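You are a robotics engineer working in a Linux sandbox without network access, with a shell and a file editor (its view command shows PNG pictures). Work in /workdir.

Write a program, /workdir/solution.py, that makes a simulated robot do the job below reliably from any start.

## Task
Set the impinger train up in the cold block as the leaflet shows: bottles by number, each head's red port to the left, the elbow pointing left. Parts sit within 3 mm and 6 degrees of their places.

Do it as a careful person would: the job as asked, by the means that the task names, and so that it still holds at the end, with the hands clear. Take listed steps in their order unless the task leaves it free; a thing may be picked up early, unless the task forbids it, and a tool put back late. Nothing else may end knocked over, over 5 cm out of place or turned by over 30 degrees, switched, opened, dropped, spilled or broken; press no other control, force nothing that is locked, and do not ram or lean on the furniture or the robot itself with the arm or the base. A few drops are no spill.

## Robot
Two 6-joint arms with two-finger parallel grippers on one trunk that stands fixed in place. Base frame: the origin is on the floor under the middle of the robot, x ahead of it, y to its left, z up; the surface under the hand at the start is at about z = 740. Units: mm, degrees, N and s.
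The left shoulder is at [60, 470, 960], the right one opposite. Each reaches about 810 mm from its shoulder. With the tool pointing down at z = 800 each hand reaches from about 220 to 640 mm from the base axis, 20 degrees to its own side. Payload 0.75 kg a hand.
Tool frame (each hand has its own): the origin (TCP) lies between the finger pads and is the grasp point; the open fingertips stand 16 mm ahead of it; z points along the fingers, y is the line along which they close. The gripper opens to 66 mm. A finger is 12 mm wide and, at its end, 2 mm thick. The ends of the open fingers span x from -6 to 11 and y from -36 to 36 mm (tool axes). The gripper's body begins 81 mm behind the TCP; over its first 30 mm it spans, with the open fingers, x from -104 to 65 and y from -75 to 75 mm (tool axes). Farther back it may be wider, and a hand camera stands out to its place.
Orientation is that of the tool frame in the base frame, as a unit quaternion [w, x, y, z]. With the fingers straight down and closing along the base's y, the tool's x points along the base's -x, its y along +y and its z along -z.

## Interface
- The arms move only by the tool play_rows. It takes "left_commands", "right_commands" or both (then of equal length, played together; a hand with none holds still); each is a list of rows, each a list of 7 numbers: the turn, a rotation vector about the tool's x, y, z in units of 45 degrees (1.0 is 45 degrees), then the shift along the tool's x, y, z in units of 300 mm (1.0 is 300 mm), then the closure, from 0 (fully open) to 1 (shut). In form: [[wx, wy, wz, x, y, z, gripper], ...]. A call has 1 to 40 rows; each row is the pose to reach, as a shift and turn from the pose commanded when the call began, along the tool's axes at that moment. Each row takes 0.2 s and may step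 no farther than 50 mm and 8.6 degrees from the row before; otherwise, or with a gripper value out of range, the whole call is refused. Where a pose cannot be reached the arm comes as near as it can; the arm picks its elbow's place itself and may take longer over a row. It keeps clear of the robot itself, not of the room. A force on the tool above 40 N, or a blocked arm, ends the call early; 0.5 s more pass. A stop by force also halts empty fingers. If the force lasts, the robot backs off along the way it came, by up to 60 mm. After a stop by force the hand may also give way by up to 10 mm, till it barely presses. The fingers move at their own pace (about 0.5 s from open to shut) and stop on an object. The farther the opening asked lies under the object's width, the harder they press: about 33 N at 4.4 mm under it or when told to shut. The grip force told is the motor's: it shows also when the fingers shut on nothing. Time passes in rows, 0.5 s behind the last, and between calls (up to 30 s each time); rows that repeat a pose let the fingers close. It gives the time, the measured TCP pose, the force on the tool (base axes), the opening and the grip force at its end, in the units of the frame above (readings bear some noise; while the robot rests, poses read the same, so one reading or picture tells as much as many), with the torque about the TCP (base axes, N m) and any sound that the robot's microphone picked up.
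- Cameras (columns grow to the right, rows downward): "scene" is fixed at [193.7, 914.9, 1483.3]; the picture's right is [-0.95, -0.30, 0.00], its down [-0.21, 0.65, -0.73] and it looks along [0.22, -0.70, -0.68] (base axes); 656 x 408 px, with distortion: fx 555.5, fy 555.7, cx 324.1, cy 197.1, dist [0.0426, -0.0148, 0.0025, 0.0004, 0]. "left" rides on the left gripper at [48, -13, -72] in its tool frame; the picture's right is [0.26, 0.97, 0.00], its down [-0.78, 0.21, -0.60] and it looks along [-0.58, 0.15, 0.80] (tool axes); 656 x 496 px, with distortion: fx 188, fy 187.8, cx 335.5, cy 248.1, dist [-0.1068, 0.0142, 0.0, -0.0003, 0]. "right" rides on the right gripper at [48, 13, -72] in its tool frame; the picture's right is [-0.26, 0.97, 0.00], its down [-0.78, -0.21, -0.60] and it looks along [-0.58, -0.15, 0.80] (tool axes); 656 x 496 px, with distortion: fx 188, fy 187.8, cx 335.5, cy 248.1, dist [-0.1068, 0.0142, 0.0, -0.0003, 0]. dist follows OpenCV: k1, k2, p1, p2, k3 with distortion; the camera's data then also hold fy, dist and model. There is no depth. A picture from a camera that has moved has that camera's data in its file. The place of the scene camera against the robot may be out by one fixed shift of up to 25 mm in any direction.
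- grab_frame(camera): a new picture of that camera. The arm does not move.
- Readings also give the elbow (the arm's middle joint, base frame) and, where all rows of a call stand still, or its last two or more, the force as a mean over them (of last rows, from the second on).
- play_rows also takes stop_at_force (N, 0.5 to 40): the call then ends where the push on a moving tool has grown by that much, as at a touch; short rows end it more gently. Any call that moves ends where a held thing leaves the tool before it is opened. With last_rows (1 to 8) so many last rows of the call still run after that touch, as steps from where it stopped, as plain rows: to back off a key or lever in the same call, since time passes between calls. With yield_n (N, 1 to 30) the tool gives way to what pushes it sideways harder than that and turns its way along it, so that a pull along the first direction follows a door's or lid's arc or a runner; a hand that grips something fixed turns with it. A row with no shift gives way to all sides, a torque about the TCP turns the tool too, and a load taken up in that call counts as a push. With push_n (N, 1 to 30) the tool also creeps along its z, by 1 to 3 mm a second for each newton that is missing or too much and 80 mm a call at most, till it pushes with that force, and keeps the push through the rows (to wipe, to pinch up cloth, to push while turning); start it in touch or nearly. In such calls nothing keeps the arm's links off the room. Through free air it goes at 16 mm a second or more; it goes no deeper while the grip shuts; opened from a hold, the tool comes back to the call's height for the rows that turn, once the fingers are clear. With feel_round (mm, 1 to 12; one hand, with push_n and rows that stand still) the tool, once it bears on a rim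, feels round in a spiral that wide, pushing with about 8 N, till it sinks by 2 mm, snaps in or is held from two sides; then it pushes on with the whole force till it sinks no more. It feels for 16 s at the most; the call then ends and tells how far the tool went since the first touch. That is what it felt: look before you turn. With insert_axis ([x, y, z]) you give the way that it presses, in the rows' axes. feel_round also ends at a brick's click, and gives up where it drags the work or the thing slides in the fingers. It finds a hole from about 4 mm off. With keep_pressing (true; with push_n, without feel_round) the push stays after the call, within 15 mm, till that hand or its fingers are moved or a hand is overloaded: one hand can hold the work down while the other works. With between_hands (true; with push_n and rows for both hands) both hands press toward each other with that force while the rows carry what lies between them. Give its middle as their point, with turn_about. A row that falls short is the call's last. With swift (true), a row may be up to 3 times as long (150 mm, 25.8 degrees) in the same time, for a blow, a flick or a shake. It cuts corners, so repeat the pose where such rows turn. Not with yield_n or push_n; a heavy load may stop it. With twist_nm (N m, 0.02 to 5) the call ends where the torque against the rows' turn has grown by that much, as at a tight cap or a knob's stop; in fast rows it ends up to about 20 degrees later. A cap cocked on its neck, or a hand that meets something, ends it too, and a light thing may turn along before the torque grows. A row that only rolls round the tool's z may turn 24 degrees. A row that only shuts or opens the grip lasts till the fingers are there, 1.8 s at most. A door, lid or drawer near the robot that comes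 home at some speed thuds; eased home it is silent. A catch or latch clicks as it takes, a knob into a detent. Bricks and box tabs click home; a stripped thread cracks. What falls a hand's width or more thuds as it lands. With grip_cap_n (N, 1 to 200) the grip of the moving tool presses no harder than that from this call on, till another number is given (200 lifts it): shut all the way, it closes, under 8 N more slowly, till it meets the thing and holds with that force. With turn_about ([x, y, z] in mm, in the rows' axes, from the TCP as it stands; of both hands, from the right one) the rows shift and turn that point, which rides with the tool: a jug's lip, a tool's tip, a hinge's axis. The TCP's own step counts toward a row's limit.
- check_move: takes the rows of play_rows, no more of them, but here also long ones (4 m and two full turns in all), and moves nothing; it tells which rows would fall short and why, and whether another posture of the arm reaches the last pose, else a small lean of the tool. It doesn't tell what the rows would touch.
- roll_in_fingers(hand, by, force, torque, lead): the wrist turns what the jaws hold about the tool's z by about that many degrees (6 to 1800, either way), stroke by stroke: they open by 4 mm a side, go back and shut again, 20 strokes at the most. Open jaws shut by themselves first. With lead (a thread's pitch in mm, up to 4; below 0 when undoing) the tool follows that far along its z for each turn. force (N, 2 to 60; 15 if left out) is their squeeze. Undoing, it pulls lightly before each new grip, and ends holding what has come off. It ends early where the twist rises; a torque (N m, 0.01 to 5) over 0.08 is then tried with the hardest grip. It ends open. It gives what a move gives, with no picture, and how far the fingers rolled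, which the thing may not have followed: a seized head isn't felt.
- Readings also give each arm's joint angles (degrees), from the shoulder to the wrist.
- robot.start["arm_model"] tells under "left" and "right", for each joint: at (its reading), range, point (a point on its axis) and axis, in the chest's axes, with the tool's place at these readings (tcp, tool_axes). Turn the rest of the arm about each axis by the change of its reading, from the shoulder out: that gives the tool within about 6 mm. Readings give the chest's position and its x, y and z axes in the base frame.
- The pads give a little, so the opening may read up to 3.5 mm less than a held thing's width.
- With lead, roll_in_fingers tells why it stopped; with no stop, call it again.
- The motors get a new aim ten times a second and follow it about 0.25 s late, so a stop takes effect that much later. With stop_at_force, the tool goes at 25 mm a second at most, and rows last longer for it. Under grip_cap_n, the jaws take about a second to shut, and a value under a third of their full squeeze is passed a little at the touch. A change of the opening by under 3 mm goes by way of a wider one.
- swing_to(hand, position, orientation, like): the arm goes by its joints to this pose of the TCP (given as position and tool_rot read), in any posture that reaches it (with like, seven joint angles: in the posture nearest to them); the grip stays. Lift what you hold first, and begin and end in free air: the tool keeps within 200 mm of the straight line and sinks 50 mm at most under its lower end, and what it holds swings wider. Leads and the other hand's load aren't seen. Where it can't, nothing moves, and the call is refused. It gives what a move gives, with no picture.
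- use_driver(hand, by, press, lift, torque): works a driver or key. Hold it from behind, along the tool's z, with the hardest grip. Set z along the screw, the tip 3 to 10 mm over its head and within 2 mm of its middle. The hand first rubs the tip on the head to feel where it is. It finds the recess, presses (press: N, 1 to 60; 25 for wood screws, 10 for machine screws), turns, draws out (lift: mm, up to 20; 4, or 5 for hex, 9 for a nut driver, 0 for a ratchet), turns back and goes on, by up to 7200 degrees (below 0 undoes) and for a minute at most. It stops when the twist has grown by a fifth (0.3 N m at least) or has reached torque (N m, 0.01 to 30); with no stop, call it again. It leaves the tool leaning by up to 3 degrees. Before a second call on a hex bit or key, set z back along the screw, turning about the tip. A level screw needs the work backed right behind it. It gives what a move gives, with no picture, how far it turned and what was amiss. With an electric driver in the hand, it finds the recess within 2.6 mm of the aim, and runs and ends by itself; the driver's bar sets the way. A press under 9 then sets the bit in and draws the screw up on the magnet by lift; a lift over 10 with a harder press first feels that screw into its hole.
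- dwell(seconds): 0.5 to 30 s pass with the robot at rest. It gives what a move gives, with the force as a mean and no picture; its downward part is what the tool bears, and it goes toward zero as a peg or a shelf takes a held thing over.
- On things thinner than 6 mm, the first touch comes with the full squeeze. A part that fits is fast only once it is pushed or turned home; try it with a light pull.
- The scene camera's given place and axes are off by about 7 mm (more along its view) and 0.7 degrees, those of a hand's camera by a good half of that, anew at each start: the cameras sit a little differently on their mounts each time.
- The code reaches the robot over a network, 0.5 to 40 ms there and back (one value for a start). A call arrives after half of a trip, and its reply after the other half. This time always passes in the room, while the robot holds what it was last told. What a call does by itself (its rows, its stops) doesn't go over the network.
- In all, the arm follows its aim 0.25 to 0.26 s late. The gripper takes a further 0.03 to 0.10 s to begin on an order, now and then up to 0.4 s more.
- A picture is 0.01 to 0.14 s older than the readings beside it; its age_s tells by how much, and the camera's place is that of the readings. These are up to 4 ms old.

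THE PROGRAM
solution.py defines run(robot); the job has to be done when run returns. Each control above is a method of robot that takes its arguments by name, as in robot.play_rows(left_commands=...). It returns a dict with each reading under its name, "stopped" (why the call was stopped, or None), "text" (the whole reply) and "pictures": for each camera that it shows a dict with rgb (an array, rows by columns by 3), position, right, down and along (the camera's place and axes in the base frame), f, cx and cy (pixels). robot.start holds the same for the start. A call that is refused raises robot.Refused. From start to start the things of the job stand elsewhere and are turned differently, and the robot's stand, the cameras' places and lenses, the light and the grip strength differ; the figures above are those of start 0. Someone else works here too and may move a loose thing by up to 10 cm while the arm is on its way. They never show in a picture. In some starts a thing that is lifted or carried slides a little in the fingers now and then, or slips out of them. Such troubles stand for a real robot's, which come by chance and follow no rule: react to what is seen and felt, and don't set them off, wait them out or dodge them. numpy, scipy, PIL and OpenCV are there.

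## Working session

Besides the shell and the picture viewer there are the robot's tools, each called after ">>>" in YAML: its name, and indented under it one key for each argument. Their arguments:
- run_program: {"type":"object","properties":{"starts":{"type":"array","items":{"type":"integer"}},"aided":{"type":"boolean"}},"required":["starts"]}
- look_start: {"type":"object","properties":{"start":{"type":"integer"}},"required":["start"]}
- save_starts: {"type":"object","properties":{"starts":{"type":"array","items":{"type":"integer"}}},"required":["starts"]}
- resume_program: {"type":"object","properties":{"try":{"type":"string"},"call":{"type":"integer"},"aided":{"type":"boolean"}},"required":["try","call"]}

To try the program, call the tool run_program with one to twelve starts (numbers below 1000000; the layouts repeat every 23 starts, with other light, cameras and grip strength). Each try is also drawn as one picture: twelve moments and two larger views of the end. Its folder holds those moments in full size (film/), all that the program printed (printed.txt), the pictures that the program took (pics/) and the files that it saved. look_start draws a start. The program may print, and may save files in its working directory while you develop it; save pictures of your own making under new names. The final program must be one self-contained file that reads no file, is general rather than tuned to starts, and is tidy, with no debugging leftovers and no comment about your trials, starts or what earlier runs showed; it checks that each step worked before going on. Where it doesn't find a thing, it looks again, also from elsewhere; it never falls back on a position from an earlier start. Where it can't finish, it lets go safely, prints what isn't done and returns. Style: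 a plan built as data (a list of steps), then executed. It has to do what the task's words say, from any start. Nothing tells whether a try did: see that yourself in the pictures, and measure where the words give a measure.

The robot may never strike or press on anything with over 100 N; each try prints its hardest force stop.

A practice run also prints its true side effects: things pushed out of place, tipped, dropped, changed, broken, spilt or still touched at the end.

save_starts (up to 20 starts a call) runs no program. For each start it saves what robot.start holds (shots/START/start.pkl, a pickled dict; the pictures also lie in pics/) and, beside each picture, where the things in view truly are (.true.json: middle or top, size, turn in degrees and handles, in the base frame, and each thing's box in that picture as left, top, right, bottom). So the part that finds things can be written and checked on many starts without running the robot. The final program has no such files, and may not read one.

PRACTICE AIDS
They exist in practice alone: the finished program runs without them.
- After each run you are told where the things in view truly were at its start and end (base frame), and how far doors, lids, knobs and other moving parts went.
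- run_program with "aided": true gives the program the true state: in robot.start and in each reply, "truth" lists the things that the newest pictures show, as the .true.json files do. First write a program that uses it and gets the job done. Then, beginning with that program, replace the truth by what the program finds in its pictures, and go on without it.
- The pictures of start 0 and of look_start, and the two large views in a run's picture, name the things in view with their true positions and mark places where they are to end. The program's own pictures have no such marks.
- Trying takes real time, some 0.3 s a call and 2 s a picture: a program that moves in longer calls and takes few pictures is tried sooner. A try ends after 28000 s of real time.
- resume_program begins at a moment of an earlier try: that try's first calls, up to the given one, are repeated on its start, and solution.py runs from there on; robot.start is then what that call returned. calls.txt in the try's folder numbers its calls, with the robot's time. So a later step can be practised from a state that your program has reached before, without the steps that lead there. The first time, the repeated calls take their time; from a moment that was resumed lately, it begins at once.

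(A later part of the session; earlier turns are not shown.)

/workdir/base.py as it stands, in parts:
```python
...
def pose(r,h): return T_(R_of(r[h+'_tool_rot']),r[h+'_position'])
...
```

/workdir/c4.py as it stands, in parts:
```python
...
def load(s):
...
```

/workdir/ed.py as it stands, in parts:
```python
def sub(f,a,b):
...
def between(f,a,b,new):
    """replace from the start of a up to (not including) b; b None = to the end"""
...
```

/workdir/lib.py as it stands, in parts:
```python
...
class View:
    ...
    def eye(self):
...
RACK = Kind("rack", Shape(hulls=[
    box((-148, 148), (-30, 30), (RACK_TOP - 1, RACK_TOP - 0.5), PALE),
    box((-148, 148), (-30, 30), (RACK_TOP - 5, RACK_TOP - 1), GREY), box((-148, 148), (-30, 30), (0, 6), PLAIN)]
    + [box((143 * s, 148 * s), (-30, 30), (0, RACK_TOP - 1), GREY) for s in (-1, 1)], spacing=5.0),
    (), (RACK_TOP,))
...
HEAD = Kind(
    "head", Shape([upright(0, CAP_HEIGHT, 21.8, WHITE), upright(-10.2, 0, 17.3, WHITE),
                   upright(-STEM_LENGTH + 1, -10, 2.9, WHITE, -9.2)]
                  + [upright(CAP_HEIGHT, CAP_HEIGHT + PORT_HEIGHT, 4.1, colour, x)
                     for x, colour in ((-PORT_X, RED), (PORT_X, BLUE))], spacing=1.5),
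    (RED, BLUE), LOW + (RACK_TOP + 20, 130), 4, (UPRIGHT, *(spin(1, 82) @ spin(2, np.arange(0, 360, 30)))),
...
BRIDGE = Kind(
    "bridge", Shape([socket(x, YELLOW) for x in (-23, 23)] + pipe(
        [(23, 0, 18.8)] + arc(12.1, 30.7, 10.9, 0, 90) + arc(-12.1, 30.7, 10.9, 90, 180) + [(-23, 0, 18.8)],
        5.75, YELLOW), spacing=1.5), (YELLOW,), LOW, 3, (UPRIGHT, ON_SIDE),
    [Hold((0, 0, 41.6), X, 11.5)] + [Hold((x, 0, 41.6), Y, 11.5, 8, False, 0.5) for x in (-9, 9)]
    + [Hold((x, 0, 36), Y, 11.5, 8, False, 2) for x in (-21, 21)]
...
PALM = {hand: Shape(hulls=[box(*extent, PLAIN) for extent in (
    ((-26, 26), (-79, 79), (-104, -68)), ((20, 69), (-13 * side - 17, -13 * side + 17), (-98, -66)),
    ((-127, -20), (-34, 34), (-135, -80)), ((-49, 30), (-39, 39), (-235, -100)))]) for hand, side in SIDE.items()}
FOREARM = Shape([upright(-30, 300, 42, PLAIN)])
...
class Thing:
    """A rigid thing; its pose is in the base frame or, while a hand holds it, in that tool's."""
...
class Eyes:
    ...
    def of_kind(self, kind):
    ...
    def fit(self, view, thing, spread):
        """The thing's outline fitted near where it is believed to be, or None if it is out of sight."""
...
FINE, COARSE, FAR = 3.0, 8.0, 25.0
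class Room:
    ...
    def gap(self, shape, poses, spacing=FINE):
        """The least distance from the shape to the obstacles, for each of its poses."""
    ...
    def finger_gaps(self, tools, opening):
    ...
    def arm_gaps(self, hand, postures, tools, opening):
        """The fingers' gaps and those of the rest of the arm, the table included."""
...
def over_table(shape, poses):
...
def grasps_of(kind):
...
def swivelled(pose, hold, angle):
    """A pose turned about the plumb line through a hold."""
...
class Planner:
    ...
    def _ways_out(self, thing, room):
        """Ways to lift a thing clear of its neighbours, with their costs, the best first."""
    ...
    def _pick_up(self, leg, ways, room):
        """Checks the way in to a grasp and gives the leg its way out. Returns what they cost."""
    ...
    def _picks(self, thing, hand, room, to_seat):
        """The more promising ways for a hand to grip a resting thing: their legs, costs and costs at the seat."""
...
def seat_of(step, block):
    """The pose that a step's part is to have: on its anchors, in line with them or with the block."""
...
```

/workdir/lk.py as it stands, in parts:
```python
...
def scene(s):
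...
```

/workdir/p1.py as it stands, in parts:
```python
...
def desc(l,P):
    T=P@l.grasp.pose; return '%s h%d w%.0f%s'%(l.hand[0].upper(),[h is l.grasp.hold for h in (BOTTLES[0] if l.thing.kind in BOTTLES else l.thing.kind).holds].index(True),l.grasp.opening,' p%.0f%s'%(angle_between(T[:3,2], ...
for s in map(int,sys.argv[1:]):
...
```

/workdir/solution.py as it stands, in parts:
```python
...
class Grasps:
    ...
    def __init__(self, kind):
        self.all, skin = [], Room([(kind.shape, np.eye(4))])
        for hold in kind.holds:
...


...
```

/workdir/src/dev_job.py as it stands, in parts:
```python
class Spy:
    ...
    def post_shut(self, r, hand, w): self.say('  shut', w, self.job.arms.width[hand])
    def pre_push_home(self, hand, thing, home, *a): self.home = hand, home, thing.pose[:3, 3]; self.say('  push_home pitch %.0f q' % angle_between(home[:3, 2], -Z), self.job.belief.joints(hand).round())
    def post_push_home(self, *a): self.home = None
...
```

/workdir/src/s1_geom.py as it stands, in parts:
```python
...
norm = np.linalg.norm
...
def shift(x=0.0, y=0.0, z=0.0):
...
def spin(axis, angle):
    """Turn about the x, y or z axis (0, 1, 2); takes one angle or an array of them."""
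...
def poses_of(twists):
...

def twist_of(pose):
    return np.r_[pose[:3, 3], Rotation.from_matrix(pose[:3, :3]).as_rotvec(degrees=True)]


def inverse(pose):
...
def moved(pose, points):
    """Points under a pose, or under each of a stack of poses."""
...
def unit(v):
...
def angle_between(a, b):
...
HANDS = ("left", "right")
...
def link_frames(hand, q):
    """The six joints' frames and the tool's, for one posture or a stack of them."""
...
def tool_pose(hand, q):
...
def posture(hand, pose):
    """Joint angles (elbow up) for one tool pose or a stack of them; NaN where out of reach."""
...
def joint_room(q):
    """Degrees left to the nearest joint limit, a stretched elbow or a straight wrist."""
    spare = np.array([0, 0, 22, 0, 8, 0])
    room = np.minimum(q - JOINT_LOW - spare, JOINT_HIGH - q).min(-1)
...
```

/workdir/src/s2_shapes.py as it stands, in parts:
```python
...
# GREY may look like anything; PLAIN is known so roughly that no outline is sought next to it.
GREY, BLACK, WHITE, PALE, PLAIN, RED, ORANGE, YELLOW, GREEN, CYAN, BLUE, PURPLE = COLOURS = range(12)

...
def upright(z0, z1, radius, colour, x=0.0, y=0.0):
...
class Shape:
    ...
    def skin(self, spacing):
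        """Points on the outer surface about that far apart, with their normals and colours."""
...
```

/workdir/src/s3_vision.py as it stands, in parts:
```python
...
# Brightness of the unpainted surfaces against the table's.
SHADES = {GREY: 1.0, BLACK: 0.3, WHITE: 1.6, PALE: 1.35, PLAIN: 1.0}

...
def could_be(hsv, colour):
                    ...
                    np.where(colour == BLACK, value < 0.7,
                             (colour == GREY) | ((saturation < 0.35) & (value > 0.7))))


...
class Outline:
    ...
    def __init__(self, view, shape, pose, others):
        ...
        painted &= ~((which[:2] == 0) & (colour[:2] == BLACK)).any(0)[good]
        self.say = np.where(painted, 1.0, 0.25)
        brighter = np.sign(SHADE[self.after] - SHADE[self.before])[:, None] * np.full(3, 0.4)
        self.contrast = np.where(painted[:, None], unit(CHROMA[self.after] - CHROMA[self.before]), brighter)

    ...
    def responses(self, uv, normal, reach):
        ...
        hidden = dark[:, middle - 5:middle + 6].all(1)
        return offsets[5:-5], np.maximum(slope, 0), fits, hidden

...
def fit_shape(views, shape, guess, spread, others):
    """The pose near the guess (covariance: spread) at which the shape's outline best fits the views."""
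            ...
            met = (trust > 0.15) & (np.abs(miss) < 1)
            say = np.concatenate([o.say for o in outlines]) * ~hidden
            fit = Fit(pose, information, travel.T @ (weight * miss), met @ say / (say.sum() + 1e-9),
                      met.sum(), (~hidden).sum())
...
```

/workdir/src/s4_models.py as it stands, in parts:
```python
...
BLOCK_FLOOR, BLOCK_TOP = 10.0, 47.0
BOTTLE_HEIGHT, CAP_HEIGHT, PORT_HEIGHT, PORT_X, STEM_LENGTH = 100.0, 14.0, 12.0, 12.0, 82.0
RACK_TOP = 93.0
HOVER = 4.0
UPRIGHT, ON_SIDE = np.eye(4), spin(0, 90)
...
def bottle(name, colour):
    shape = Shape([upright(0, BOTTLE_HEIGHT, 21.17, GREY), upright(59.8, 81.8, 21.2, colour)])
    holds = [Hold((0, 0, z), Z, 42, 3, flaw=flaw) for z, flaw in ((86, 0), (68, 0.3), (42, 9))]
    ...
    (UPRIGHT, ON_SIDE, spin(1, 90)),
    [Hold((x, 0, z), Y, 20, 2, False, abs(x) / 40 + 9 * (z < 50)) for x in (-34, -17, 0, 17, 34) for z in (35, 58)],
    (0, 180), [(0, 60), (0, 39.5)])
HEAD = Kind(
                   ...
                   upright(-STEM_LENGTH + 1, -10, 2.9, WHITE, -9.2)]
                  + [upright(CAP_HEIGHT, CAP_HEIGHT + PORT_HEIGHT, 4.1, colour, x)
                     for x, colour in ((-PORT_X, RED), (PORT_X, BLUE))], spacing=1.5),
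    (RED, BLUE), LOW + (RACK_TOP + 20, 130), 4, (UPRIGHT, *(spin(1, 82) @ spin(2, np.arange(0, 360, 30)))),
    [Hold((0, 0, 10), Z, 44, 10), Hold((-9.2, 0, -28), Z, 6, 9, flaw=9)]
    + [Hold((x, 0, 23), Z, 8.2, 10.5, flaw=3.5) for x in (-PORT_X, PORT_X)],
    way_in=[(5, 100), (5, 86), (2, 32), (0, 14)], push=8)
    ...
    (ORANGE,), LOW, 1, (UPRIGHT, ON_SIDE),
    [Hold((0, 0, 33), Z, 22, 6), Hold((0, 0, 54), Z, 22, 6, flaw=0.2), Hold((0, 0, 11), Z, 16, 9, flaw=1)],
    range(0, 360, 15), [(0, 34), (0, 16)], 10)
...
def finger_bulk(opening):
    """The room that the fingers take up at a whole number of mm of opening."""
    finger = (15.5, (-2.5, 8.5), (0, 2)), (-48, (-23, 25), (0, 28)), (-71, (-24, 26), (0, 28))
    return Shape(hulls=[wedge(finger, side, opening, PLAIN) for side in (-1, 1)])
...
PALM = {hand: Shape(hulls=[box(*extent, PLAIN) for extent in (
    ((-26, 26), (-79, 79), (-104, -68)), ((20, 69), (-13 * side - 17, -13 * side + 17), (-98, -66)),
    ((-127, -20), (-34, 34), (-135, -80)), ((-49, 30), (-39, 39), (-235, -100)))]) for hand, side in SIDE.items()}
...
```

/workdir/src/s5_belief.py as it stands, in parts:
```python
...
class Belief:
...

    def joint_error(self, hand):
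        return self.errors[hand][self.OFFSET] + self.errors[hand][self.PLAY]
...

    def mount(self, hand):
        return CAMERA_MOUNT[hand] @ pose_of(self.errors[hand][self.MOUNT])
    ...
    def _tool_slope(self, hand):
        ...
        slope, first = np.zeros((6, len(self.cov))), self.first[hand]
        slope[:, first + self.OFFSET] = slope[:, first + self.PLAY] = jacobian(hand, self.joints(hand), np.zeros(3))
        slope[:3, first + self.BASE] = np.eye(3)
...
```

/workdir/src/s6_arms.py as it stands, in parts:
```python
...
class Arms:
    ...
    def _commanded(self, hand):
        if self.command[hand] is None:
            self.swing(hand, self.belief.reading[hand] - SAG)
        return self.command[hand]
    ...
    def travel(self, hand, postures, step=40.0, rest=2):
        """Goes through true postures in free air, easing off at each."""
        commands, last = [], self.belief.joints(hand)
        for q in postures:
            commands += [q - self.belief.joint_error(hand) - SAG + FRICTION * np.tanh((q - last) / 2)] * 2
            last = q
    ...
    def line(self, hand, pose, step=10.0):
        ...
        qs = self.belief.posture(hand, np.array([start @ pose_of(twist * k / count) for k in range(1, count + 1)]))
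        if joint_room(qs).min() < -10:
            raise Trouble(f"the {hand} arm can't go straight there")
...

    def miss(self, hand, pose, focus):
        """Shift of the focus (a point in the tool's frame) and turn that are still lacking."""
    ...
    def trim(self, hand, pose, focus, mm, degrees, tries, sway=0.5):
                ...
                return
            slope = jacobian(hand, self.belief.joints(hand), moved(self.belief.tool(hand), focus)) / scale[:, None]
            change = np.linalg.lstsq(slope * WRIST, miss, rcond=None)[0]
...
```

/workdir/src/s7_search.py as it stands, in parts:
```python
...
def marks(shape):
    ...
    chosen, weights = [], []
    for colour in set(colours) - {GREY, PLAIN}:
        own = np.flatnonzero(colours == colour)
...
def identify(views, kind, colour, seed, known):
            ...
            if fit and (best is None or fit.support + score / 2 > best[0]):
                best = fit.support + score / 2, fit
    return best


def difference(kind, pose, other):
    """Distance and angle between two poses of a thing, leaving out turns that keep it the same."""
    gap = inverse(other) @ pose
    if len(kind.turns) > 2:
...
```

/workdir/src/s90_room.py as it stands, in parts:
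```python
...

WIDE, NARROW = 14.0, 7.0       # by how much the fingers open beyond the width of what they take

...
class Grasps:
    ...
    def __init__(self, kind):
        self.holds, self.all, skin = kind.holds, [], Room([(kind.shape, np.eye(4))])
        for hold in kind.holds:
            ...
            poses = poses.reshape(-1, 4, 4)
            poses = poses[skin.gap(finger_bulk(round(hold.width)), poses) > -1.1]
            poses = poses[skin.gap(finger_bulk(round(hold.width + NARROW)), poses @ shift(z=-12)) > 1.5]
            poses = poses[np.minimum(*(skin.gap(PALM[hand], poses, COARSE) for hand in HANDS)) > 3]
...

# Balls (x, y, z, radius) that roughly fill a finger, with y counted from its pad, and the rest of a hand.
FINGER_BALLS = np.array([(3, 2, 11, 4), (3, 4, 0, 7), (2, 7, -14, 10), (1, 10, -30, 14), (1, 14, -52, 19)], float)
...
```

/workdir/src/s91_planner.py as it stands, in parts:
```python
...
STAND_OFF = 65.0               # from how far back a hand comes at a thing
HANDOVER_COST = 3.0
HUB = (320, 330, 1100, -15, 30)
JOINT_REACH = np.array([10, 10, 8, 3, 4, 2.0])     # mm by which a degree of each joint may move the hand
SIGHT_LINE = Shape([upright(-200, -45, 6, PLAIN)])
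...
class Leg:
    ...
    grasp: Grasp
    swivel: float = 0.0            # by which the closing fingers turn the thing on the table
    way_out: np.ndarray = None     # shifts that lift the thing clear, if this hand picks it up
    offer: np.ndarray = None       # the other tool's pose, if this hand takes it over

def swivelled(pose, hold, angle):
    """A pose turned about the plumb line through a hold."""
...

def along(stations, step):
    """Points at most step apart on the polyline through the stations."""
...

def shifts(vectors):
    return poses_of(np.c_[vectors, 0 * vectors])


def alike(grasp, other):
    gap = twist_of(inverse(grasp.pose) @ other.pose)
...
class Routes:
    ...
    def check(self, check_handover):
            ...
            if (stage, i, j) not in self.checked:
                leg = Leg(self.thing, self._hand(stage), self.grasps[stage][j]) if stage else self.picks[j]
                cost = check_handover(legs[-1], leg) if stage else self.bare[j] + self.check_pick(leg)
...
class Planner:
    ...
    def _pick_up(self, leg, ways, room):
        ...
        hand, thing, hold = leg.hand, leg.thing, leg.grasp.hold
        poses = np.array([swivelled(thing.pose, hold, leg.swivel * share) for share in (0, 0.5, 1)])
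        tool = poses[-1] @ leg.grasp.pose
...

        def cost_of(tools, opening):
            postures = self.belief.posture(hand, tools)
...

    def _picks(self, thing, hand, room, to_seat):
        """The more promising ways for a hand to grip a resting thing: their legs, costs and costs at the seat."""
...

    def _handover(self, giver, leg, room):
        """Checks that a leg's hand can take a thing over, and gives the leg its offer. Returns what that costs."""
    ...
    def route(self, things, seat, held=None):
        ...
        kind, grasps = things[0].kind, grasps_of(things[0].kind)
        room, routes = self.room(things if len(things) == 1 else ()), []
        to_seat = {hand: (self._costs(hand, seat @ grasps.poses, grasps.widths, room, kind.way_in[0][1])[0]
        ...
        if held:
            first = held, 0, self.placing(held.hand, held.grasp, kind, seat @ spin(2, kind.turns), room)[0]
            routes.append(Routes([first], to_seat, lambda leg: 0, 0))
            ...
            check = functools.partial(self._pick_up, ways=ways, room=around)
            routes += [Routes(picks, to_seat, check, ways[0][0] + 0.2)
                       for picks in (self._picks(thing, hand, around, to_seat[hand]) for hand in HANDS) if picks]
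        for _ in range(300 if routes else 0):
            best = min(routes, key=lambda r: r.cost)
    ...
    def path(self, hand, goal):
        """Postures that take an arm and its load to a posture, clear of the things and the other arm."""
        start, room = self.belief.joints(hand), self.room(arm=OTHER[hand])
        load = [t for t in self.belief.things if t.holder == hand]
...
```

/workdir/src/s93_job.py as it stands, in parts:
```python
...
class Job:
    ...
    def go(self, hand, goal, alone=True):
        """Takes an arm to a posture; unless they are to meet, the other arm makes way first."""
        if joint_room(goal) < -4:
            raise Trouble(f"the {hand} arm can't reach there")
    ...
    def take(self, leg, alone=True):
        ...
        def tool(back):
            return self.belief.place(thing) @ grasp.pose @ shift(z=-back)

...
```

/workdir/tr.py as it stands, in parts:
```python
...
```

View /workdir/v/a.png

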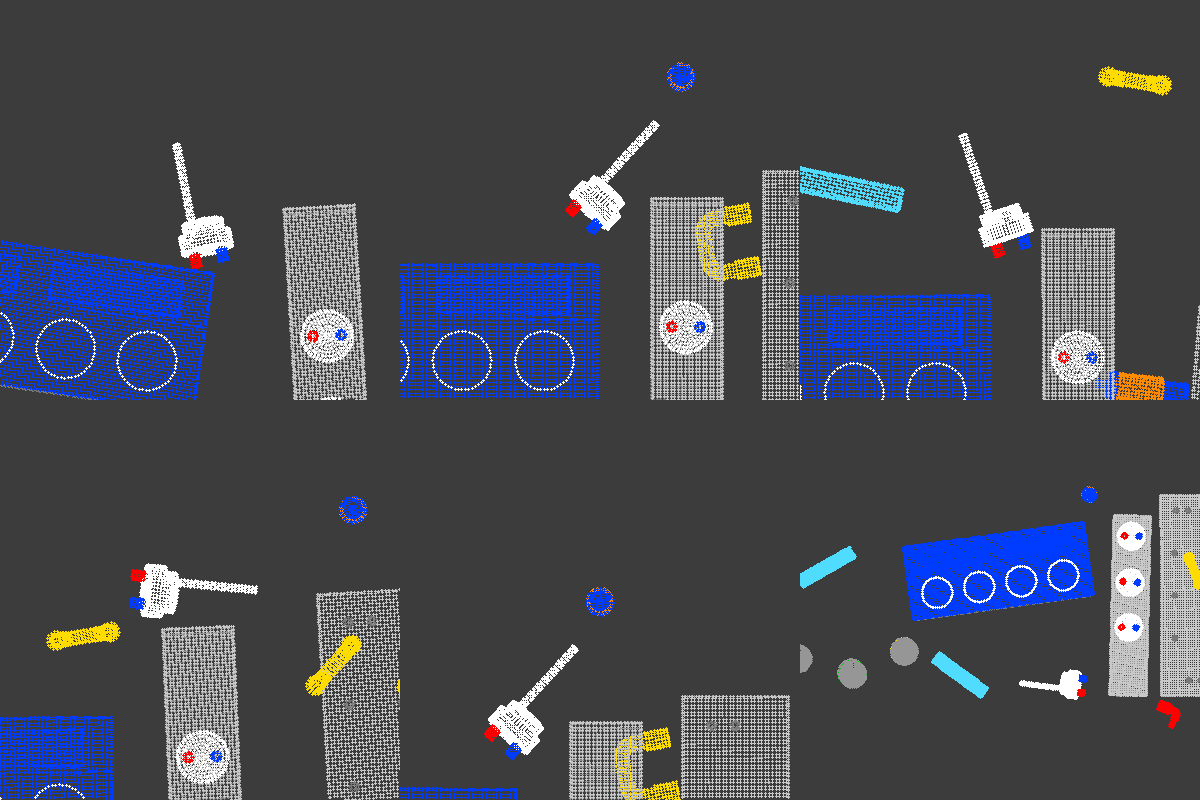

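```bash
cd /workdir && export OMP_NUM_THREADS=1; cat > g2.py <<'EOF'
from lk import *
for s,c in ((0,(609,82)),(4,(624,-87)),(14,(651,-189)),(22,(651,-257)),(4,(730,-156))):
  for filled in (0,1):
    J=scene(s); P=J.planner; t=min(J.belief.things,key=lambda t:norm(t.pose[:2,3]-c)); G=grasps_of(t.kind)
    if filled:
        for st in J.plan[:9 if t.kind is HEAD else 14]:
            st.thing=([x for x in J.eyes.of_kind(st.kind) if x is not t and not any(o.thing is x for o in J.plan)] or [Thing(st.kind,np.eye(4))])[0]; st.thing.pose=seat_of(st,J.block)
    room=P.room([t]); ways=P._ways_out(t,room); out=[]
    for h in HANDS:
        pk=sorted(P._picks(t,h,room,0*G.flaws),key=lambda p:p[1])[:12]; pk=sorted([(c+P._pick_up(l,ways,room),c,l) for l,c,_ in pk],key=lambda p:p[0])
        for tot,c0,l in pk[:1]:
            T=(swivelled(t.pose,l.grasp.hold,l.swivel)@l.grasp.pose)[None]; q=posture(h,T)
            out.append('%s h%d sw%d p%.0f tot %.1f c %.1f room %.0f gaps %s'%(h,t.kind.holds.index(l.grasp.hold),l.swivel,angle_between(T[0,:3,2],-Z),tot,c0,joint_room(q)[0],np.array(room.arm_gaps(h,q,T,l.grasp.opening)).ravel()))
    print(s,t.kind.name,filled,'way %.1f'%ways[0][0],out)
EOF
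python g2.py
```

```text
0 head 0 way 0.4 ['left h3 sw0 p22 tot 2.0 c 1.6 room 10 gaps [ 7.2  13.66]']
0 head 1 way 0.4 ['left h0 sw-20 p27 tot 10.4 c 10.0 room 2 gaps [2.51 1.62]']
4 head 0 way 0.4 ['right h3 sw0 p46 tot 14.1 c 13.4 room 7 gaps [-0.5  -3.33]']
4 head 1 way 0.4 []
14 head 0 way 0.8 ['right h2 sw0 p21 tot 6.6 c 5.8 room 12 gaps [2.73 1.87]']
14 head 1 way 0.8 ['right h0 sw40 p12 tot 19.2 c 18.2 room 4 gaps [-1.66 -0.89]']
22 head 0 way 0.8 ['right h3 sw20 p37 tot 9.1 c 8.3 room 10 gaps [1.18 2.37]']
22 head 1 way 0.8 ['right h3 sw20 p37 tot 9.1 c 8.3 room 10 gaps [1.18 2.37]']
4 drying tube 0 way 0.4 []
4 drying tube 1 way 0.4 []
```

```bash
cd /workdir && export OMP_NUM_THREADS=1; cat > g3.py <<'EOF'
from lk import *
for s,c in ((4,(730,-156)),(4,(624,-87)),(22,(651,-257))):
    J=scene(s); P=J.planner; t=min(J.belief.things,key=lambda t:norm(t.pose[:2,3]-c)); G=grasps_of(t.kind); room=P.room([t]); h='right'
    T=t.pose@G.poses; q=posture(h,T); ok=np.flatnonzero(joint_room(q)>-8); print(t.kind.name,len(T),len(ok))
    rows=[]
    for i in ok:
        f=room.finger_gaps(T[i:i+1],G.widths[i]+7)[0]; p=room.gap(PALM[h],T[i:i+1],COARSE)[0]; o=over_table(PALM[h],T[i:i+1])[0]; a=room.gap(FOREARM,link_frames(h,q[i:i+1])[2],COARSE)[0]
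        rows.append((min(f,p,o,a),t.kind.holds.index(G.all[i].hold),angle_between(T[i,:3,2],-Z),f,p,o,a,joint_room(q[i]),*q[i]))
    for r in sorted(rows,reverse=True)[:6]: print(np.round(r,0))
print([(t.kind.name,t.pose[:3,3].round()) for t in scene(4).belief.things if t.kind in (BRIDGE,HEAD,RACK)])
import tr; print([(t['name'],t['centre']) for t in tr.truth(4) if 'bridge' in t['name'] or 'head' in t['name']])
EOF
python g3.py
```

```text
drying tube 1508 60
[ -2.   1.  46.  13.  -2.  57.  25.  -2.  21.  72.  28.  23.  38. -33.]
[ -4.   1.  46.  12.  -4.  21.  25.  -1.  21.  71.  32.  24.  35. 145.]
[-9.  0. 46. 12. -9. 36. 25. -2. 25. 72. 34.  1. 28. -3.]
[-10.   0.  46.  12. -10.  36.  25.  -5.  21.  75.  26.  23.  37. -34.]
[-10.   1.  46.  13. -10.  57.  25.   1.  25.  69.  35.   1.  30.  -2.]
[-11.   0.  46.  18. -11.  36.  25.  -4.  29.  74.  28. -22.  35.  31.]
head 1305 137
[ -1.   3.  39.   5.  -1.  49.  25.  -4.  46.  74.  26. -39.  67. 110.]
[ -3.   3.  46.  -1.  -3.  26.  25.   7.  46.  63.  52. -53.  48. 138.]
[ -5.   0.  46.  -2.  -5.  21.  25.   3.  45.  67.  45. -50.  49. 133.]
[ -8.   0.  38.   5.  -8.  33.  25.   9.  40.  61.  54. -32.  35. 117.]
[ -8.   3.  38.   5.  -8.  36.  25.  12.  42.  58.  60. -36.  33. -58.]
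[-10.   3.  38.   5. -10.  38.  25.  13.  41.  57.  61. -35.  33. 121.]
head 1305 166
[  1.   3.  19.   1.   7.  77.  25.   2.  29.  68.  31. -15.  69. 132.]
[  0.   3.  19.   0.   2.  76.  25.  -1.  29.  71.  26. -15.  71. -48.]
[ -3.   0.  19.   1.  -3.  71.  25.  -4.  28.  74.  20. -14.  73. -50.]
[ -3.   0.  19.  -2.  -3.  71.  25.  -1.  27.  71.  27. -14.  70. 130.]
[ -4.   3.  33.  -3.  -4.  51.  25.  12.  32.  58.  55. -33.  47. 154.]
[  -4.    1.   56.   -4.   -2.   -1.   25.   -3.    5.   73.   40.   62.   67. -108.]
[('rack', array([ 478., -161.,  740.])), ('bridge', array([ 591., -218.,  754.])), ('bridge', array([ 628., -364.,  740.])), ('bridge', array([328.,  67., 739.])), ('head', array([624., -87., 761.])), ('head', array([ 288., -172.,  760.])), ('head', array([ 515., -160.,  830.])), ('head', array([ 411., -104.,  762.]))]
[('impinger head', [297.0, -148.0, 756.0]), ('impinger head', [402.0, -76.0, 754.0]), ('impinger head', [510.0, -160.0, 804.0]), ('impinger head', [638.0, -106.0, 756.0]), ('bridge tube', [322.0, 67.0, 765.0]), ('bridge tube', [621.0, -363.0, 765.0]), ('bridge tube', [581.0, -193.0, 752.0])]
```

```bash
cd /workdir && python -c "
import pickle
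s=pickle.load(open('shots/4/start.pkl','rb'))
m=s['arm_model']['right']
print(m if not isinstance(m,dict) else {k:(v if k!='joints' else [(j['range']) for j in v]) for k,v in m.items()})"; cat c4.py | head -20
```

```text
{'at': [53.11, 22.21, 0.0, 67.37, 0.07, 91.73, 52.88], 'range': [[-175.0, 175.0], [-104.0, 70.0], [0.0, 0.0], [2.0, 178.0], [-175.0, 175.0], [-105.0, 126.0], [-175.0, 175.0]], 'point': [[60.0, -470.0, -48.1], [60.0, -470.0, 0.0], [60.0, -470.0, 0.0], [161.2, -335.2, 255.2], [281.2, -175.2, 256.7], [341.2, -95.3, 257.4], [339.7, -97.1, 152.7]], 'axis': [[0.0, 0.0, 1.0], [-0.7998, 0.6002, 0.0], [0.0, 0.0, 0.0], [-0.7998, 0.6002, 0.0], [0.6002, 0.7998, 0.0073], [-0.7998, 0.6002, 0.0012], [-0.0147, -0.0176, -0.9997]], 'slides': [False, False, False, False, False, False, False], 'tcp': [338.4, -98.8, 57.7], 'tool_axes': [[-0.9999, -0.0031, 0.014], [-0.0034, 0.9998, -0.0175], [-0.0139, -0.0176, -0.9997]]}
from c1 import *
KN={k.name:k for k in PARTS+[BLOCK,RACK,BOARD]}
def load(s):
    B,A,E,V=survey('runs/011_start%d'%s); err,th=pickle.load(open('scenes/%d.pkl'%s,'rb'))
    B.errors=err
    for n,p in th: B.add(Thing(KN[n],p),variances(1,1))
    E._revisit(V,lambda v:None); return B,A,E,V
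if __name__=='__main__':
  ims=[]
  for s in map(int,sys.argv[1:]):
    B,A,E,V=load(s); known=E.bodies(); T=tr.truth(s%23); R=[v.without(known) for v in V]
    for x in B.things:
        if x.kind in MID:
            c=moved(x.pose,np.array(MID[x.kind],float))
            if min(norm(c-t['centre']) for t in T if NAME[t['name']] is x.kind)>35:
                print(s,'FALSE',x.kind.name,twist_of(x.pose)); ims+=[crop(v,c,80,200,[(moved(x.pose,Outline(v,x.kind.shape,x.pose,[]).points),(0,255,0))]) for v in (clearest(V,c,4)*4+V)[:4]]
    for t in T:
        k=NAME[t['name']]; c=np.array(t['centre'])
        if min([norm(moved(x.pose,np.array(MID[k],float))-c) for x in E.of_kind(k)]+[99])<35: continue
        print(s,k.name,c,t['tilt'])
```

>>> look_start:
  start: 4

```text
t: 0.0
left_position: [265.1, 119.2, 1069.5]
left_tool_rot: [-0.005, 0.002, 1.0, 0.01]
left_contact_force: [-0.4, 0.2, -0.8]
left_wrist_torque: [-0.01, 0.01, 0.0]
left_width: 66.0
left_finger_force: 0.1
left_joint angles: [59.7, 10.2, 0.0, 75.2, 0.0, 95.9, 59.5]
left_elbow: [116.6, 374.2, 1244.3]
right_position: [338.5, -99.0, 1017.8]
right_tool_rot: [-0.007, -0.002, 1.0, -0.009]
right_contact_force: [-0.2, -0.9, 0.0]
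right_wrist_torque: [-0.02, 0.01, -0.03]
right_width: 66.0
right_finger_force: 0.1
right_joint angles: [53.1, 22.2, 0.0, 67.4, 0.1, 91.7, 52.9]
right_elbow: [159.9, -337.3, 1213.3]
chest position: [-0.0, -0.0, 959.9]
chest axes: [[1.0, 0.0, 0.0], [0.0, 1.0, 0.0], [0.0, 0.0, 1.0]]
pictures: runs/017_start4/pics/000_scene.png, runs/017_start4/pics/000_right.png, runs/017_start4/pics/000_left.png
```

View /workdir/runs/017_start4/pics/000_scene.png

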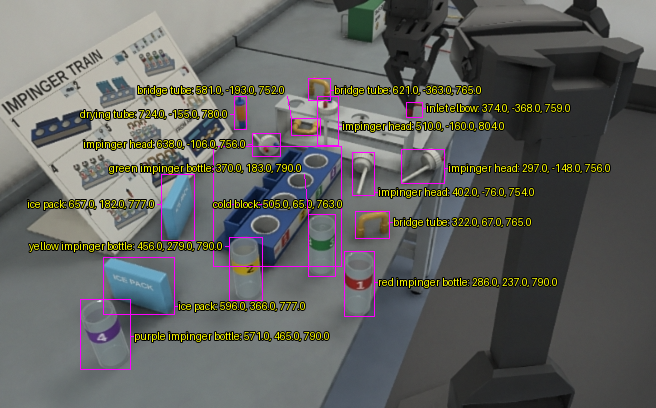

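```bash
cd /workdir && export OMP_NUM_THREADS=1; python - <<'EOF'
from ed import *
# ---- postures are in the readings' frame
f='src/s5_belief.py'
between(f,'    def joint_error(self','    def mount(self','''    def _joint_error(self, hand):
        return self.errors[hand][self.OFFSET] + self.errors[hand][self.PLAY]

    def tool(self, hand, q=None):
        """The tool's true pose, now or at other readings."""
        joints = (self.reading[hand] if q is None else q) + self._joint_error(hand)
        return shift(*self.errors[hand][self.BASE]) @ tool_pose(hand, joints)

    def posture(self, hand, pose):
        """The readings at which the tool truly has a pose."""
        return posture(hand, shift(*-self.errors[hand][self.BASE]) @ pose) - self._joint_error(hand)

    def forearm(self, hand, q=None):
        return link_frames(hand, (self.reading[hand] if q is None else q) + self._joint_error(hand))[2]

    def jacobian(self, hand, point):
        return jacobian(hand, self.reading[hand] + self._joint_error(hand), point)

''')
sub(f,'jacobian(hand, self.joints(hand), np.zeros(3))','self.jacobian(hand, np.zeros(3))')
f='src/s6_arms.py'
s=open('/workdir/'+f).read()
s=s.replace('jacobian(hand, self.belief.joints(hand), moved(self.belief.tool(hand), focus))','self._slope(hand, focus)')
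s=s.replace(' - self.belief.joint_error(hand)','').replace('self.belief.joints(hand)','self.belief.reading[hand]')
s=s.replace('link_frames(hand, self.belief.reading[hand])[2]','self.belief.forearm(hand)').replace('through true postures','through postures')
s=s.replace('''    def miss(self''','''    def _slope(self, hand, focus):
        return self.belief.jacobian(hand, moved(self.belief.tool(hand), focus))

    def miss(self''')
s=s.replace("if joint_room(qs).min() < -10:","if joint_room(qs).min() < -2:")
open('/workdir/'+f,'w').write(s)
sub('src/s1_geom.py','spare = np.array([0, 0, 22, 0, 8, 0])','spare = np.array([0, 0, 19, 0, 8, 0])')
sub('src/s91_planner.py','self.belief.joints(hand)','self.belief.reading[hand]')
sub('src/dev_job.py','self.job.belief.joints(hand)','self.job.belief.reading[hand]')
sub('src/s93_job.py','joint_room(goal) < -4','joint_room(goal) < -1')

# ---- vision: glass, shadows, chamfers
f='src/s2_shapes.py'
sub(f,'GREY, BLACK, WHITE, PALE, PLAIN, RED, ORANGE, YELLOW, GREEN, CYAN, BLUE, PURPLE = COLOURS = range(12)','GREY, BLACK, WHITE, PALE, GLASS, PLAIN, RED, ORANGE, YELLOW, GREEN, CYAN, BLUE, PURPLE = COLOURS = range(13)')
f='src/s3_vision.py'
sub(f,'PALE: 1.35, PLAIN','PALE: 1.35, GLASS: 1.2, PLAIN')
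sub(f,"(colour == GREY) | ((saturation < 0.35) & (value > 0.7))))","(colour == GREY) | (colour == GLASS) | ((saturation < 0.35) & (value > 0.45))))")
sub(f,'''        self.say = np.where(painted, 1.0, 0.25)
''','''        self.painted = painted
        self.shaded = ~painted & (colour[:2] == WHITE).any(0)[good]     # white may look darker than its ground
''')
sub(f,'''        return offsets[5:-5], np.maximum(slope, 0), fits, hidden''','''        return offsets[5:-5], np.maximum(slope, -0.6 * slope * self.shaded[:, None]), fits, hidden''')
sub(f,'''            say = np.concatenate([o.say for o in outlines]) * ~hidden
''','''            painted = np.concatenate([o.painted for o in outlines])
            say = np.where(painted, 1, min(0.25, (0.2 * (painted & ~hidden).sum() + 2) / ((~painted).sum() + 1))) * ~hidden
''')
f='src/s7_search.py'
sub(f,'set(colours) - {GREY, PLAIN}','set(colours) - {GREY, GLASS, PLAIN}')
sub(f,'''                best = fit.support + score / 2, fit
    return best''','''                best = fit.support + score / 2, fit
    if best and kind in BOTTLES:
        over = shift(z=sum(BAND)) @ spin(0, 180)
        other = fit_shape(views, kind.shape, best[1].pose @ over, about(best[1].pose @ over, Z * BAND[1], 0.5, 2), known)
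        if other and other.count / other.expected > best[1].count / best[1].expected:
            best = best[0], other
    return best''')
f='src/s4_models.py'
sub(f,'upright(0, BOTTLE_HEIGHT, 21.17, GREY), upright(59.8, 81.8, 21.2, colour)','upright(0, BOTTLE_HEIGHT, 21.17, GLASS), upright(*BAND, 21.2, colour)')
sub(f,'RACK_TOP = 93.0\n','RACK_TOP, BAND = 93.0, (59.8, 81.8)\n')
sub(f,'''                  + [upright(CAP_HEIGHT, CAP_HEIGHT + PORT_HEIGHT, 4.1, colour, x)
                     for x, colour in ((-PORT_X, RED), (PORT_X, BLUE))], spacing=1.5),''','''                  + [upright(CAP_HEIGHT, CAP_HEIGHT + height, radius, colour, x) for height, radius in ((11, 4.05), (12, 3.1))
                     for x, colour in ((-PORT_X, RED), (PORT_X, BLUE))], spacing=1.5),''')
sub(f,'CAP_HEIGHT, PORT_HEIGHT, PORT_X, STEM_LENGTH = 100.0, 14.0, 12.0, 12.0, 82.0','CAP_HEIGHT, PORT_X, STEM_LENGTH = 100.0, 14.0, 12.0, 82.0')
sub(f,'''    [Hold((0, 0, 10), Z, 44, 10), Hold((-9.2, 0, -28), Z, 6, 9, flaw=9)]
    + [Hold((x, 0, 23), Z, 8.2, 10.5, flaw=3.5) for x in (-PORT_X, PORT_X)],''','''    [Hold((0, 0, 10), Z, 44, 10), Hold((0, 0, 22), X, 32.2, 10, False, 3.5)]
    + [Hold((x, 0, 23), Z, 8.2, 10.5, flaw=3.5) for x in (-PORT_X, PORT_X)]
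    + [Hold((-9.2, 0, z), Z, 6, 9, flaw=9) for z in (-26, -45)] + [Hold((0, y, 2), Z, 24, 11, False, 99) for y in (-12, 12)],''')
sub(f,'Hold((0, 0, 11), Z, 16, 9, flaw=1)],','Hold((0, 0, 11), Z, 16, 9, flaw=1),\n     Hold((0, 0, 74), Z, 6.9, 9, flaw=3)],')
sub(f,'for x in (-34, -17, 0, 17, 34) for z in (35, 58)],','for x in (-34, -17, 0, 17, 34) for z in (35, 58)]\n    + [Hold((x, 0, 63), Y, 20, 8, False, 2) for x in (-40, 40)],')
sub(f,'(-71, (-24, 26), (0, 28))','(-78, (-24, 26), (0, 28))')
sub(f,'((-26, 26), (-79, 79), (-104, -68))','((-26, 26), (-79, 79), (-104, -75))')

# ---- skewed grasps
f='src/s91_planner.py'
sub(f,'''    swivel: float = 0.0            # by which the closing fingers turn the thing on the table
''','''    reach: np.ndarray = None       # the tool in the thing's frame before the fingers close and square it
''')
between(f,'def swivelled(','def along(','')
between(f,'        poses = np.array([swivelled(','        def cost_of(','''        tool = thing.pose @ leg.reach
        before, after = room.gap(thing.kind.shape, np.array([thing.pose, tool @ inverse(leg.grasp.pose)]))
        if after < min(before - 1.5, 2):
            return np.inf

''')
between(f,'    def _picks(self','    def _handover(self','''    def picks(self, thing, hand, room):
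        """The ways on the grid of grasps for a hand to grip a resting thing: legs, costs, and places on the grid."""
        grasps = grasps_of(thing.kind)
        costs, spares = self._costs(hand, thing.pose @ grasps.poses, grasps.widths, room, 55)
        return [(Leg(thing, hand, Grasp(grasps.poses[i], grasps.all[i].hold, spares[i]), grasps.poses[i]), costs[i], i)
                for i in np.flatnonzero(np.isfinite(costs))]

    def odd_picks(self, thing, hand, room):
        """Legs and costs off the grid, for a thing that is hard to get at; the fingers may close askew on it."""
        grasps, rng, found = grasps_of(thing.kind), np.random.default_rng(0), []
        itself = Room([(thing.kind.shape, np.eye(4))])
        loose = over_table(thing.kind.shape, thing.pose[None])[0] < 5 and (thing.kind is ICE_PACK or thing.pose[2, 2] < 0.5)
        parents = [(grasp.hold, grasp.pose) for grasp in grasps.all] * (12000 // len(grasps.all))
        for spread in (15, 8, 5, 3):
            holds, poses = zip(*parents)
            reaches, squared, costs = askew(holds, np.array(poses), spread, rng, thing.pose[2, :3] * loose)
            costs += strain(self.belief.posture(hand, thing.pose @ reaches))
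            some = some_best(np.where(over_table(PALM[hand], thing.pose @ reaches) > 0, costs, np.inf), 500)
            skews = angle_between(reaches[some, :3, 1], squared[some, :3, 1])
            widths = np.minimum([holds[i].width for i in some] + 6 * np.round(skews / 8), OPENING - NARROW)
            prices, spares = self._costs(hand, thing.pose @ reaches[some], widths, room, 55)
            for k in np.argsort(prices + costs[some])[:60]:
                i = some[k]
                grasp = Grasp(squared[i], holds[i], widths[k] + spares[k] - holds[i].width)
                if np.isfinite(prices[k]) and clear_of(itself, grasp, reaches[i]):
                    found.append((Leg(thing, hand, grasp, reaches[i]), prices[k] + costs[i] + 0.5))
            found = sorted(found, key=lambda f: f[1])[:40]
            parents = [(leg.grasp.hold, leg.reach) for leg, _ in found[:20]] * 15
            if not parents:
                break
        return found

''')
sub(f,'''            routes += [Routes(picks, to_seat, check, ways[0][0] + 0.2)
                       for picks in (self._picks(thing, hand, around, to_seat[hand]) for hand in HANDS) if picks]
''','''            picks = {hand: [(leg, cost, to_seat[hand][i]) for leg, cost, i in self.picks(thing, hand, around)] for hand in HANDS}
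            if min([cost for hand in HANDS for _, cost, _ in picks[hand]], default=np.inf) > EASY:
                for hand in HANDS:
                    picks[hand] += [(leg, cost, self.placing(hand, leg.grasp, kind, seats, room)[0])
                                    for leg, cost in self.odd_picks(thing, hand, around)]
            routes += [Routes(picks[hand], to_seat, check, ways[0][0] + 0.2) for hand in HANDS if picks[hand]]
''')
sub(f,"kind, seat @ spin(2, kind.turns), room)[0]","kind, seats, room)[0]")
sub(f,"room, routes = self.room(things if len(things) == 1 else ()), []","room, seats, routes = self.room(things if len(things) == 1 else ()), seat @ spin(2, kind.turns), []")
sub(f,"HANDOVER_COST = 3.0\n","HANDOVER_COST = 3.0\nEASY = 3.0                     # the cost up to which a pick needs no further thought\n")
sub(f,"Leg(self.thing, self._hand(stage), self.grasps[stage][j]) if stage else self.picks[j]","self.picks[j] if stage == 0 else Leg(self.thing, self._hand(stage), self.grasps[stage][j], self.grasps[stage][j].pose)")
f='src/s90_room.py'
sub(f,'''            poses = poses[skin.gap(finger_bulk(round(hold.width)), poses) > -1.1]
''','''            poses = poses[skin.gap(finger_bulk(round(hold.width)), poses) > -SQUEEZE]
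''')
sub(f,'''WIDE, NARROW = 14.0, 7.0 ''','''SQUEEZE = 1.1                  # how far closed fingers may seem to reach into what they hold
WIDE, NARROW = 14.0, 7.0 ''')
sub(f,'''# Balls (x, y''','''def askew(holds, poses, spread, rng, plumb):
    """Tool poses at holds, turned at random from the given ones.

    Returns them, what they become as the closing fingers square the thing, and their costs.
    A thing turns most readily about the plumb line, if that is given.
    """
    points, axes, depths, rounds = map(np.array, zip(*((h.point, h.axis, h.depth, h.round) for h in holds)))
    slips = np.c_[rng.uniform(-3, 3, len(holds)), 0 * depths, rng.uniform(0, 1, len(holds)) ** 2 * (12 - depths)]
    turned = poses @ poses_of(np.c_[0 * slips, rng.normal(0, spread, slips.shape)])
    turned[:, :3, 3] = 0
    closing = turned[:, :3, 1]
    along_axis = (closing * axes).sum(1, keepdims=True) * axes
    square = unit(np.where(rounds[:, None], closing - along_axis, along_axis))
    skews = unit(np.cross(closing, square)) * angle_between(closing, square)[:, None]
    swivel = np.abs(skews @ plumb)
    tilt = np.sqrt(np.maximum((skews ** 2).sum(1) - swivel ** 2, 0))
    turned = turned @ shifts(-slips - np.c_[0 * depths + PAD_X, 0 * depths, depths])
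    costs = np.where((swivel < 45) & (tilt < 20), swivel / 15 + (tilt / 9) ** 2 + norm(slips, axis=1) / 8, np.inf)
    return shifts(points) @ turned, shifts(points) @ poses_of(np.c_[0 * skews, skews]) @ turned, costs


def clear_of(itself, grasp, reach):
    """Whether a hand comes at a grasp without touching the thing, and then has it between the pads alone."""
    coming = reach @ shifts(np.outer((0, -12), Z))
    return (itself.gap(finger_bulk(round(grasp.opening)), coming).min() > 1.5
            and itself.gap(finger_bulk(round(grasp.hold.width)), grasp.pose[None])[0] > -SQUEEZE
            and min(itself.gap(PALM[hand], reach[None], COARSE)[0] for hand in HANDS) > 3)


# Balls (x, y''')
sub(f,"        self.holds, self.all, skin = kind.holds, [], Room(","        self.all, skin = [], Room(")
sub('src/s91_planner.py','''def shifts(vectors):
    return poses_of(np.c_[vectors, 0 * vectors])


''','')
sub('src/s1_geom.py','def twist_of(','''def shifts(vectors):
    return poses_of(np.c_[vectors, 0 * vectors])


def twist_of(''')
sub('src/s93_job.py','return self.belief.place(thing) @ grasp.pose @ shift(z=-back)','return self.belief.place(thing) @ leg.reach @ shift(z=-back)')
sub('p1.py',"' sw%d'%l.swivel if l.swivel else ''","'' if l.reach is None or np.allclose(l.reach,l.grasp.pose) else ' sk%d'%angle_between(l.reach[:3,1],l.grasp.pose[:3,1])")
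EOF
python build.py; python p1.py 0 4 9 > /tmp/o1 & python p1.py 14 22 2 > /tmp/o2; wait; cat /tmp/o1 /tmp/o2 | sed 's/bott:[0-3][^ ]* [^ ]* [^ ]* [^ ]* //g'
```

```text
0 20s ice :1.0[L h5 w34 p0]1s ice :1.0[L h5 w34 p15]0s head:2.6[L h0 w58 p29]4s head:3.4[L h0 w58 p29]2s head:6.9[R h2 w22 p35>L h0 w58]2s head:14.4[L h5 w20 p35 sk1>R h0 w58]2s brid:6.2[R h5 w29 p30>L h0 w26]1s brid:6.7[R h3 w26 p16>L h0 w26]1s brid:6.9[R h4 w26 p18>L h0 w26]1s elbo:9.6[R h0 w29 p31>L h2 w21]1s dryi:1.5[R h1 w36 p45]1s
4 14s ice :1.0[L h5 w34 p15]0s ice :5.1[L h11 w34 p30]0s head:5.3[R h7 w38 p28>L h0 w58]2s head:4.3[R h0 w58 p44]2s head:5.8[L h4 w20 p35>R h0 w58]1s head:FAIL [624. -87. 761.] 1s brid:0.7[L h0 w26 p13]1s brid:0.9[R h0 w26 p43]1s brid:6.1[R h6 w29 p29>L h0 w26 out3]1s elbo:9.2[R h2 w21 p64>L h0 w29]0s dryi:9.2[R h3 w21 p61]1s
9 9s ice :8.5[R h10 w34 p30>L h9 w34]0s ice pack:FAIL [574. 227. 741.] 0s bott:7.3[L h2 w56 p61>R h0 w56]1s head:3.1[R h0 w58 p45]2s head:2.6[R h0 w58 p27]1s head:2.8[R h0 w58 p30]1s head:7.1[L h4 w20 p43>R h0 w58]1s brid:1.1[R h0 w26 p49]1s brid:0.9[R h0 w26 p30]1s brid:1.5[R h0 w26 p53]0s elbo:10.8[R h0 w22 p17>L h2 w21]0s dryi:5.1[R h3 w21 p31]0s
14 21s ice :1.9[L h5 w34 p45]1s ice :12.4[R h10 w52 p49 sk21>L h11 w34>R h5 w34]1s bott:6.7[L h2 w56 p60>R h0 w56]1s head:3.1[R h0 w58 p46]4s head:3.0[R h0 w58 p30]3s head:7.5[R h3 w22 p36>L h0 w58]2s head:14.9[R h5 w20 p35>L h2 w22]2s brid:0.9[L h0 w26 p29]1s brid:1.6[R h0 w26 p46]1s brid:5.7[R h0 w26 p64]1s elbo:7.7[R h2 w21 p62]1s dryi:9.2[R h1 w36 p28]1s
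22 17s ice :1.4[L h5 w34 p30]0s ice :6.8[L h11 w34 p45>R h1 w34]0s bott:7.1[L h2 w56 p59>R h0 w56]1s head:3.2[R h0 w58 p45]3s head:2.9[R h0 w58 p29]3s head:5.8[L h7 w38 p41>R h0 w58]2s head:15.2[R h3 w34 p26 sk13>L h4 w20>R h0 w58]2s brid:1.0[R h0 w26 p44]1s brid:0.7[R h0 w26 p22]1s brid:2.9[R h0 w26 p15]1s elbo:9.3[R h0 w29 p33>L h2 w21]0s dryi:1.5[R h1 w36 p31]1s
2 14s ice :1.0[L h5 w34 p1]0s ice :1.3[L h5 w34 p15]0s head:3.2[L h0 w58 p44]2s head:3.4[R h0 w58 p44]1s head:5.3[L h4 w20 p22>R h0 w58]1s brid:3.8[R h0 w26 p61]1s brid:1.3[R h0 w26 p47]1s brid:0.9[R h0 w26 p31]1s elbo:12.8[R h0 w22 p30 sk3>L h1 w24]2s dryi:1.1[R h1 w36 p30]1s
```

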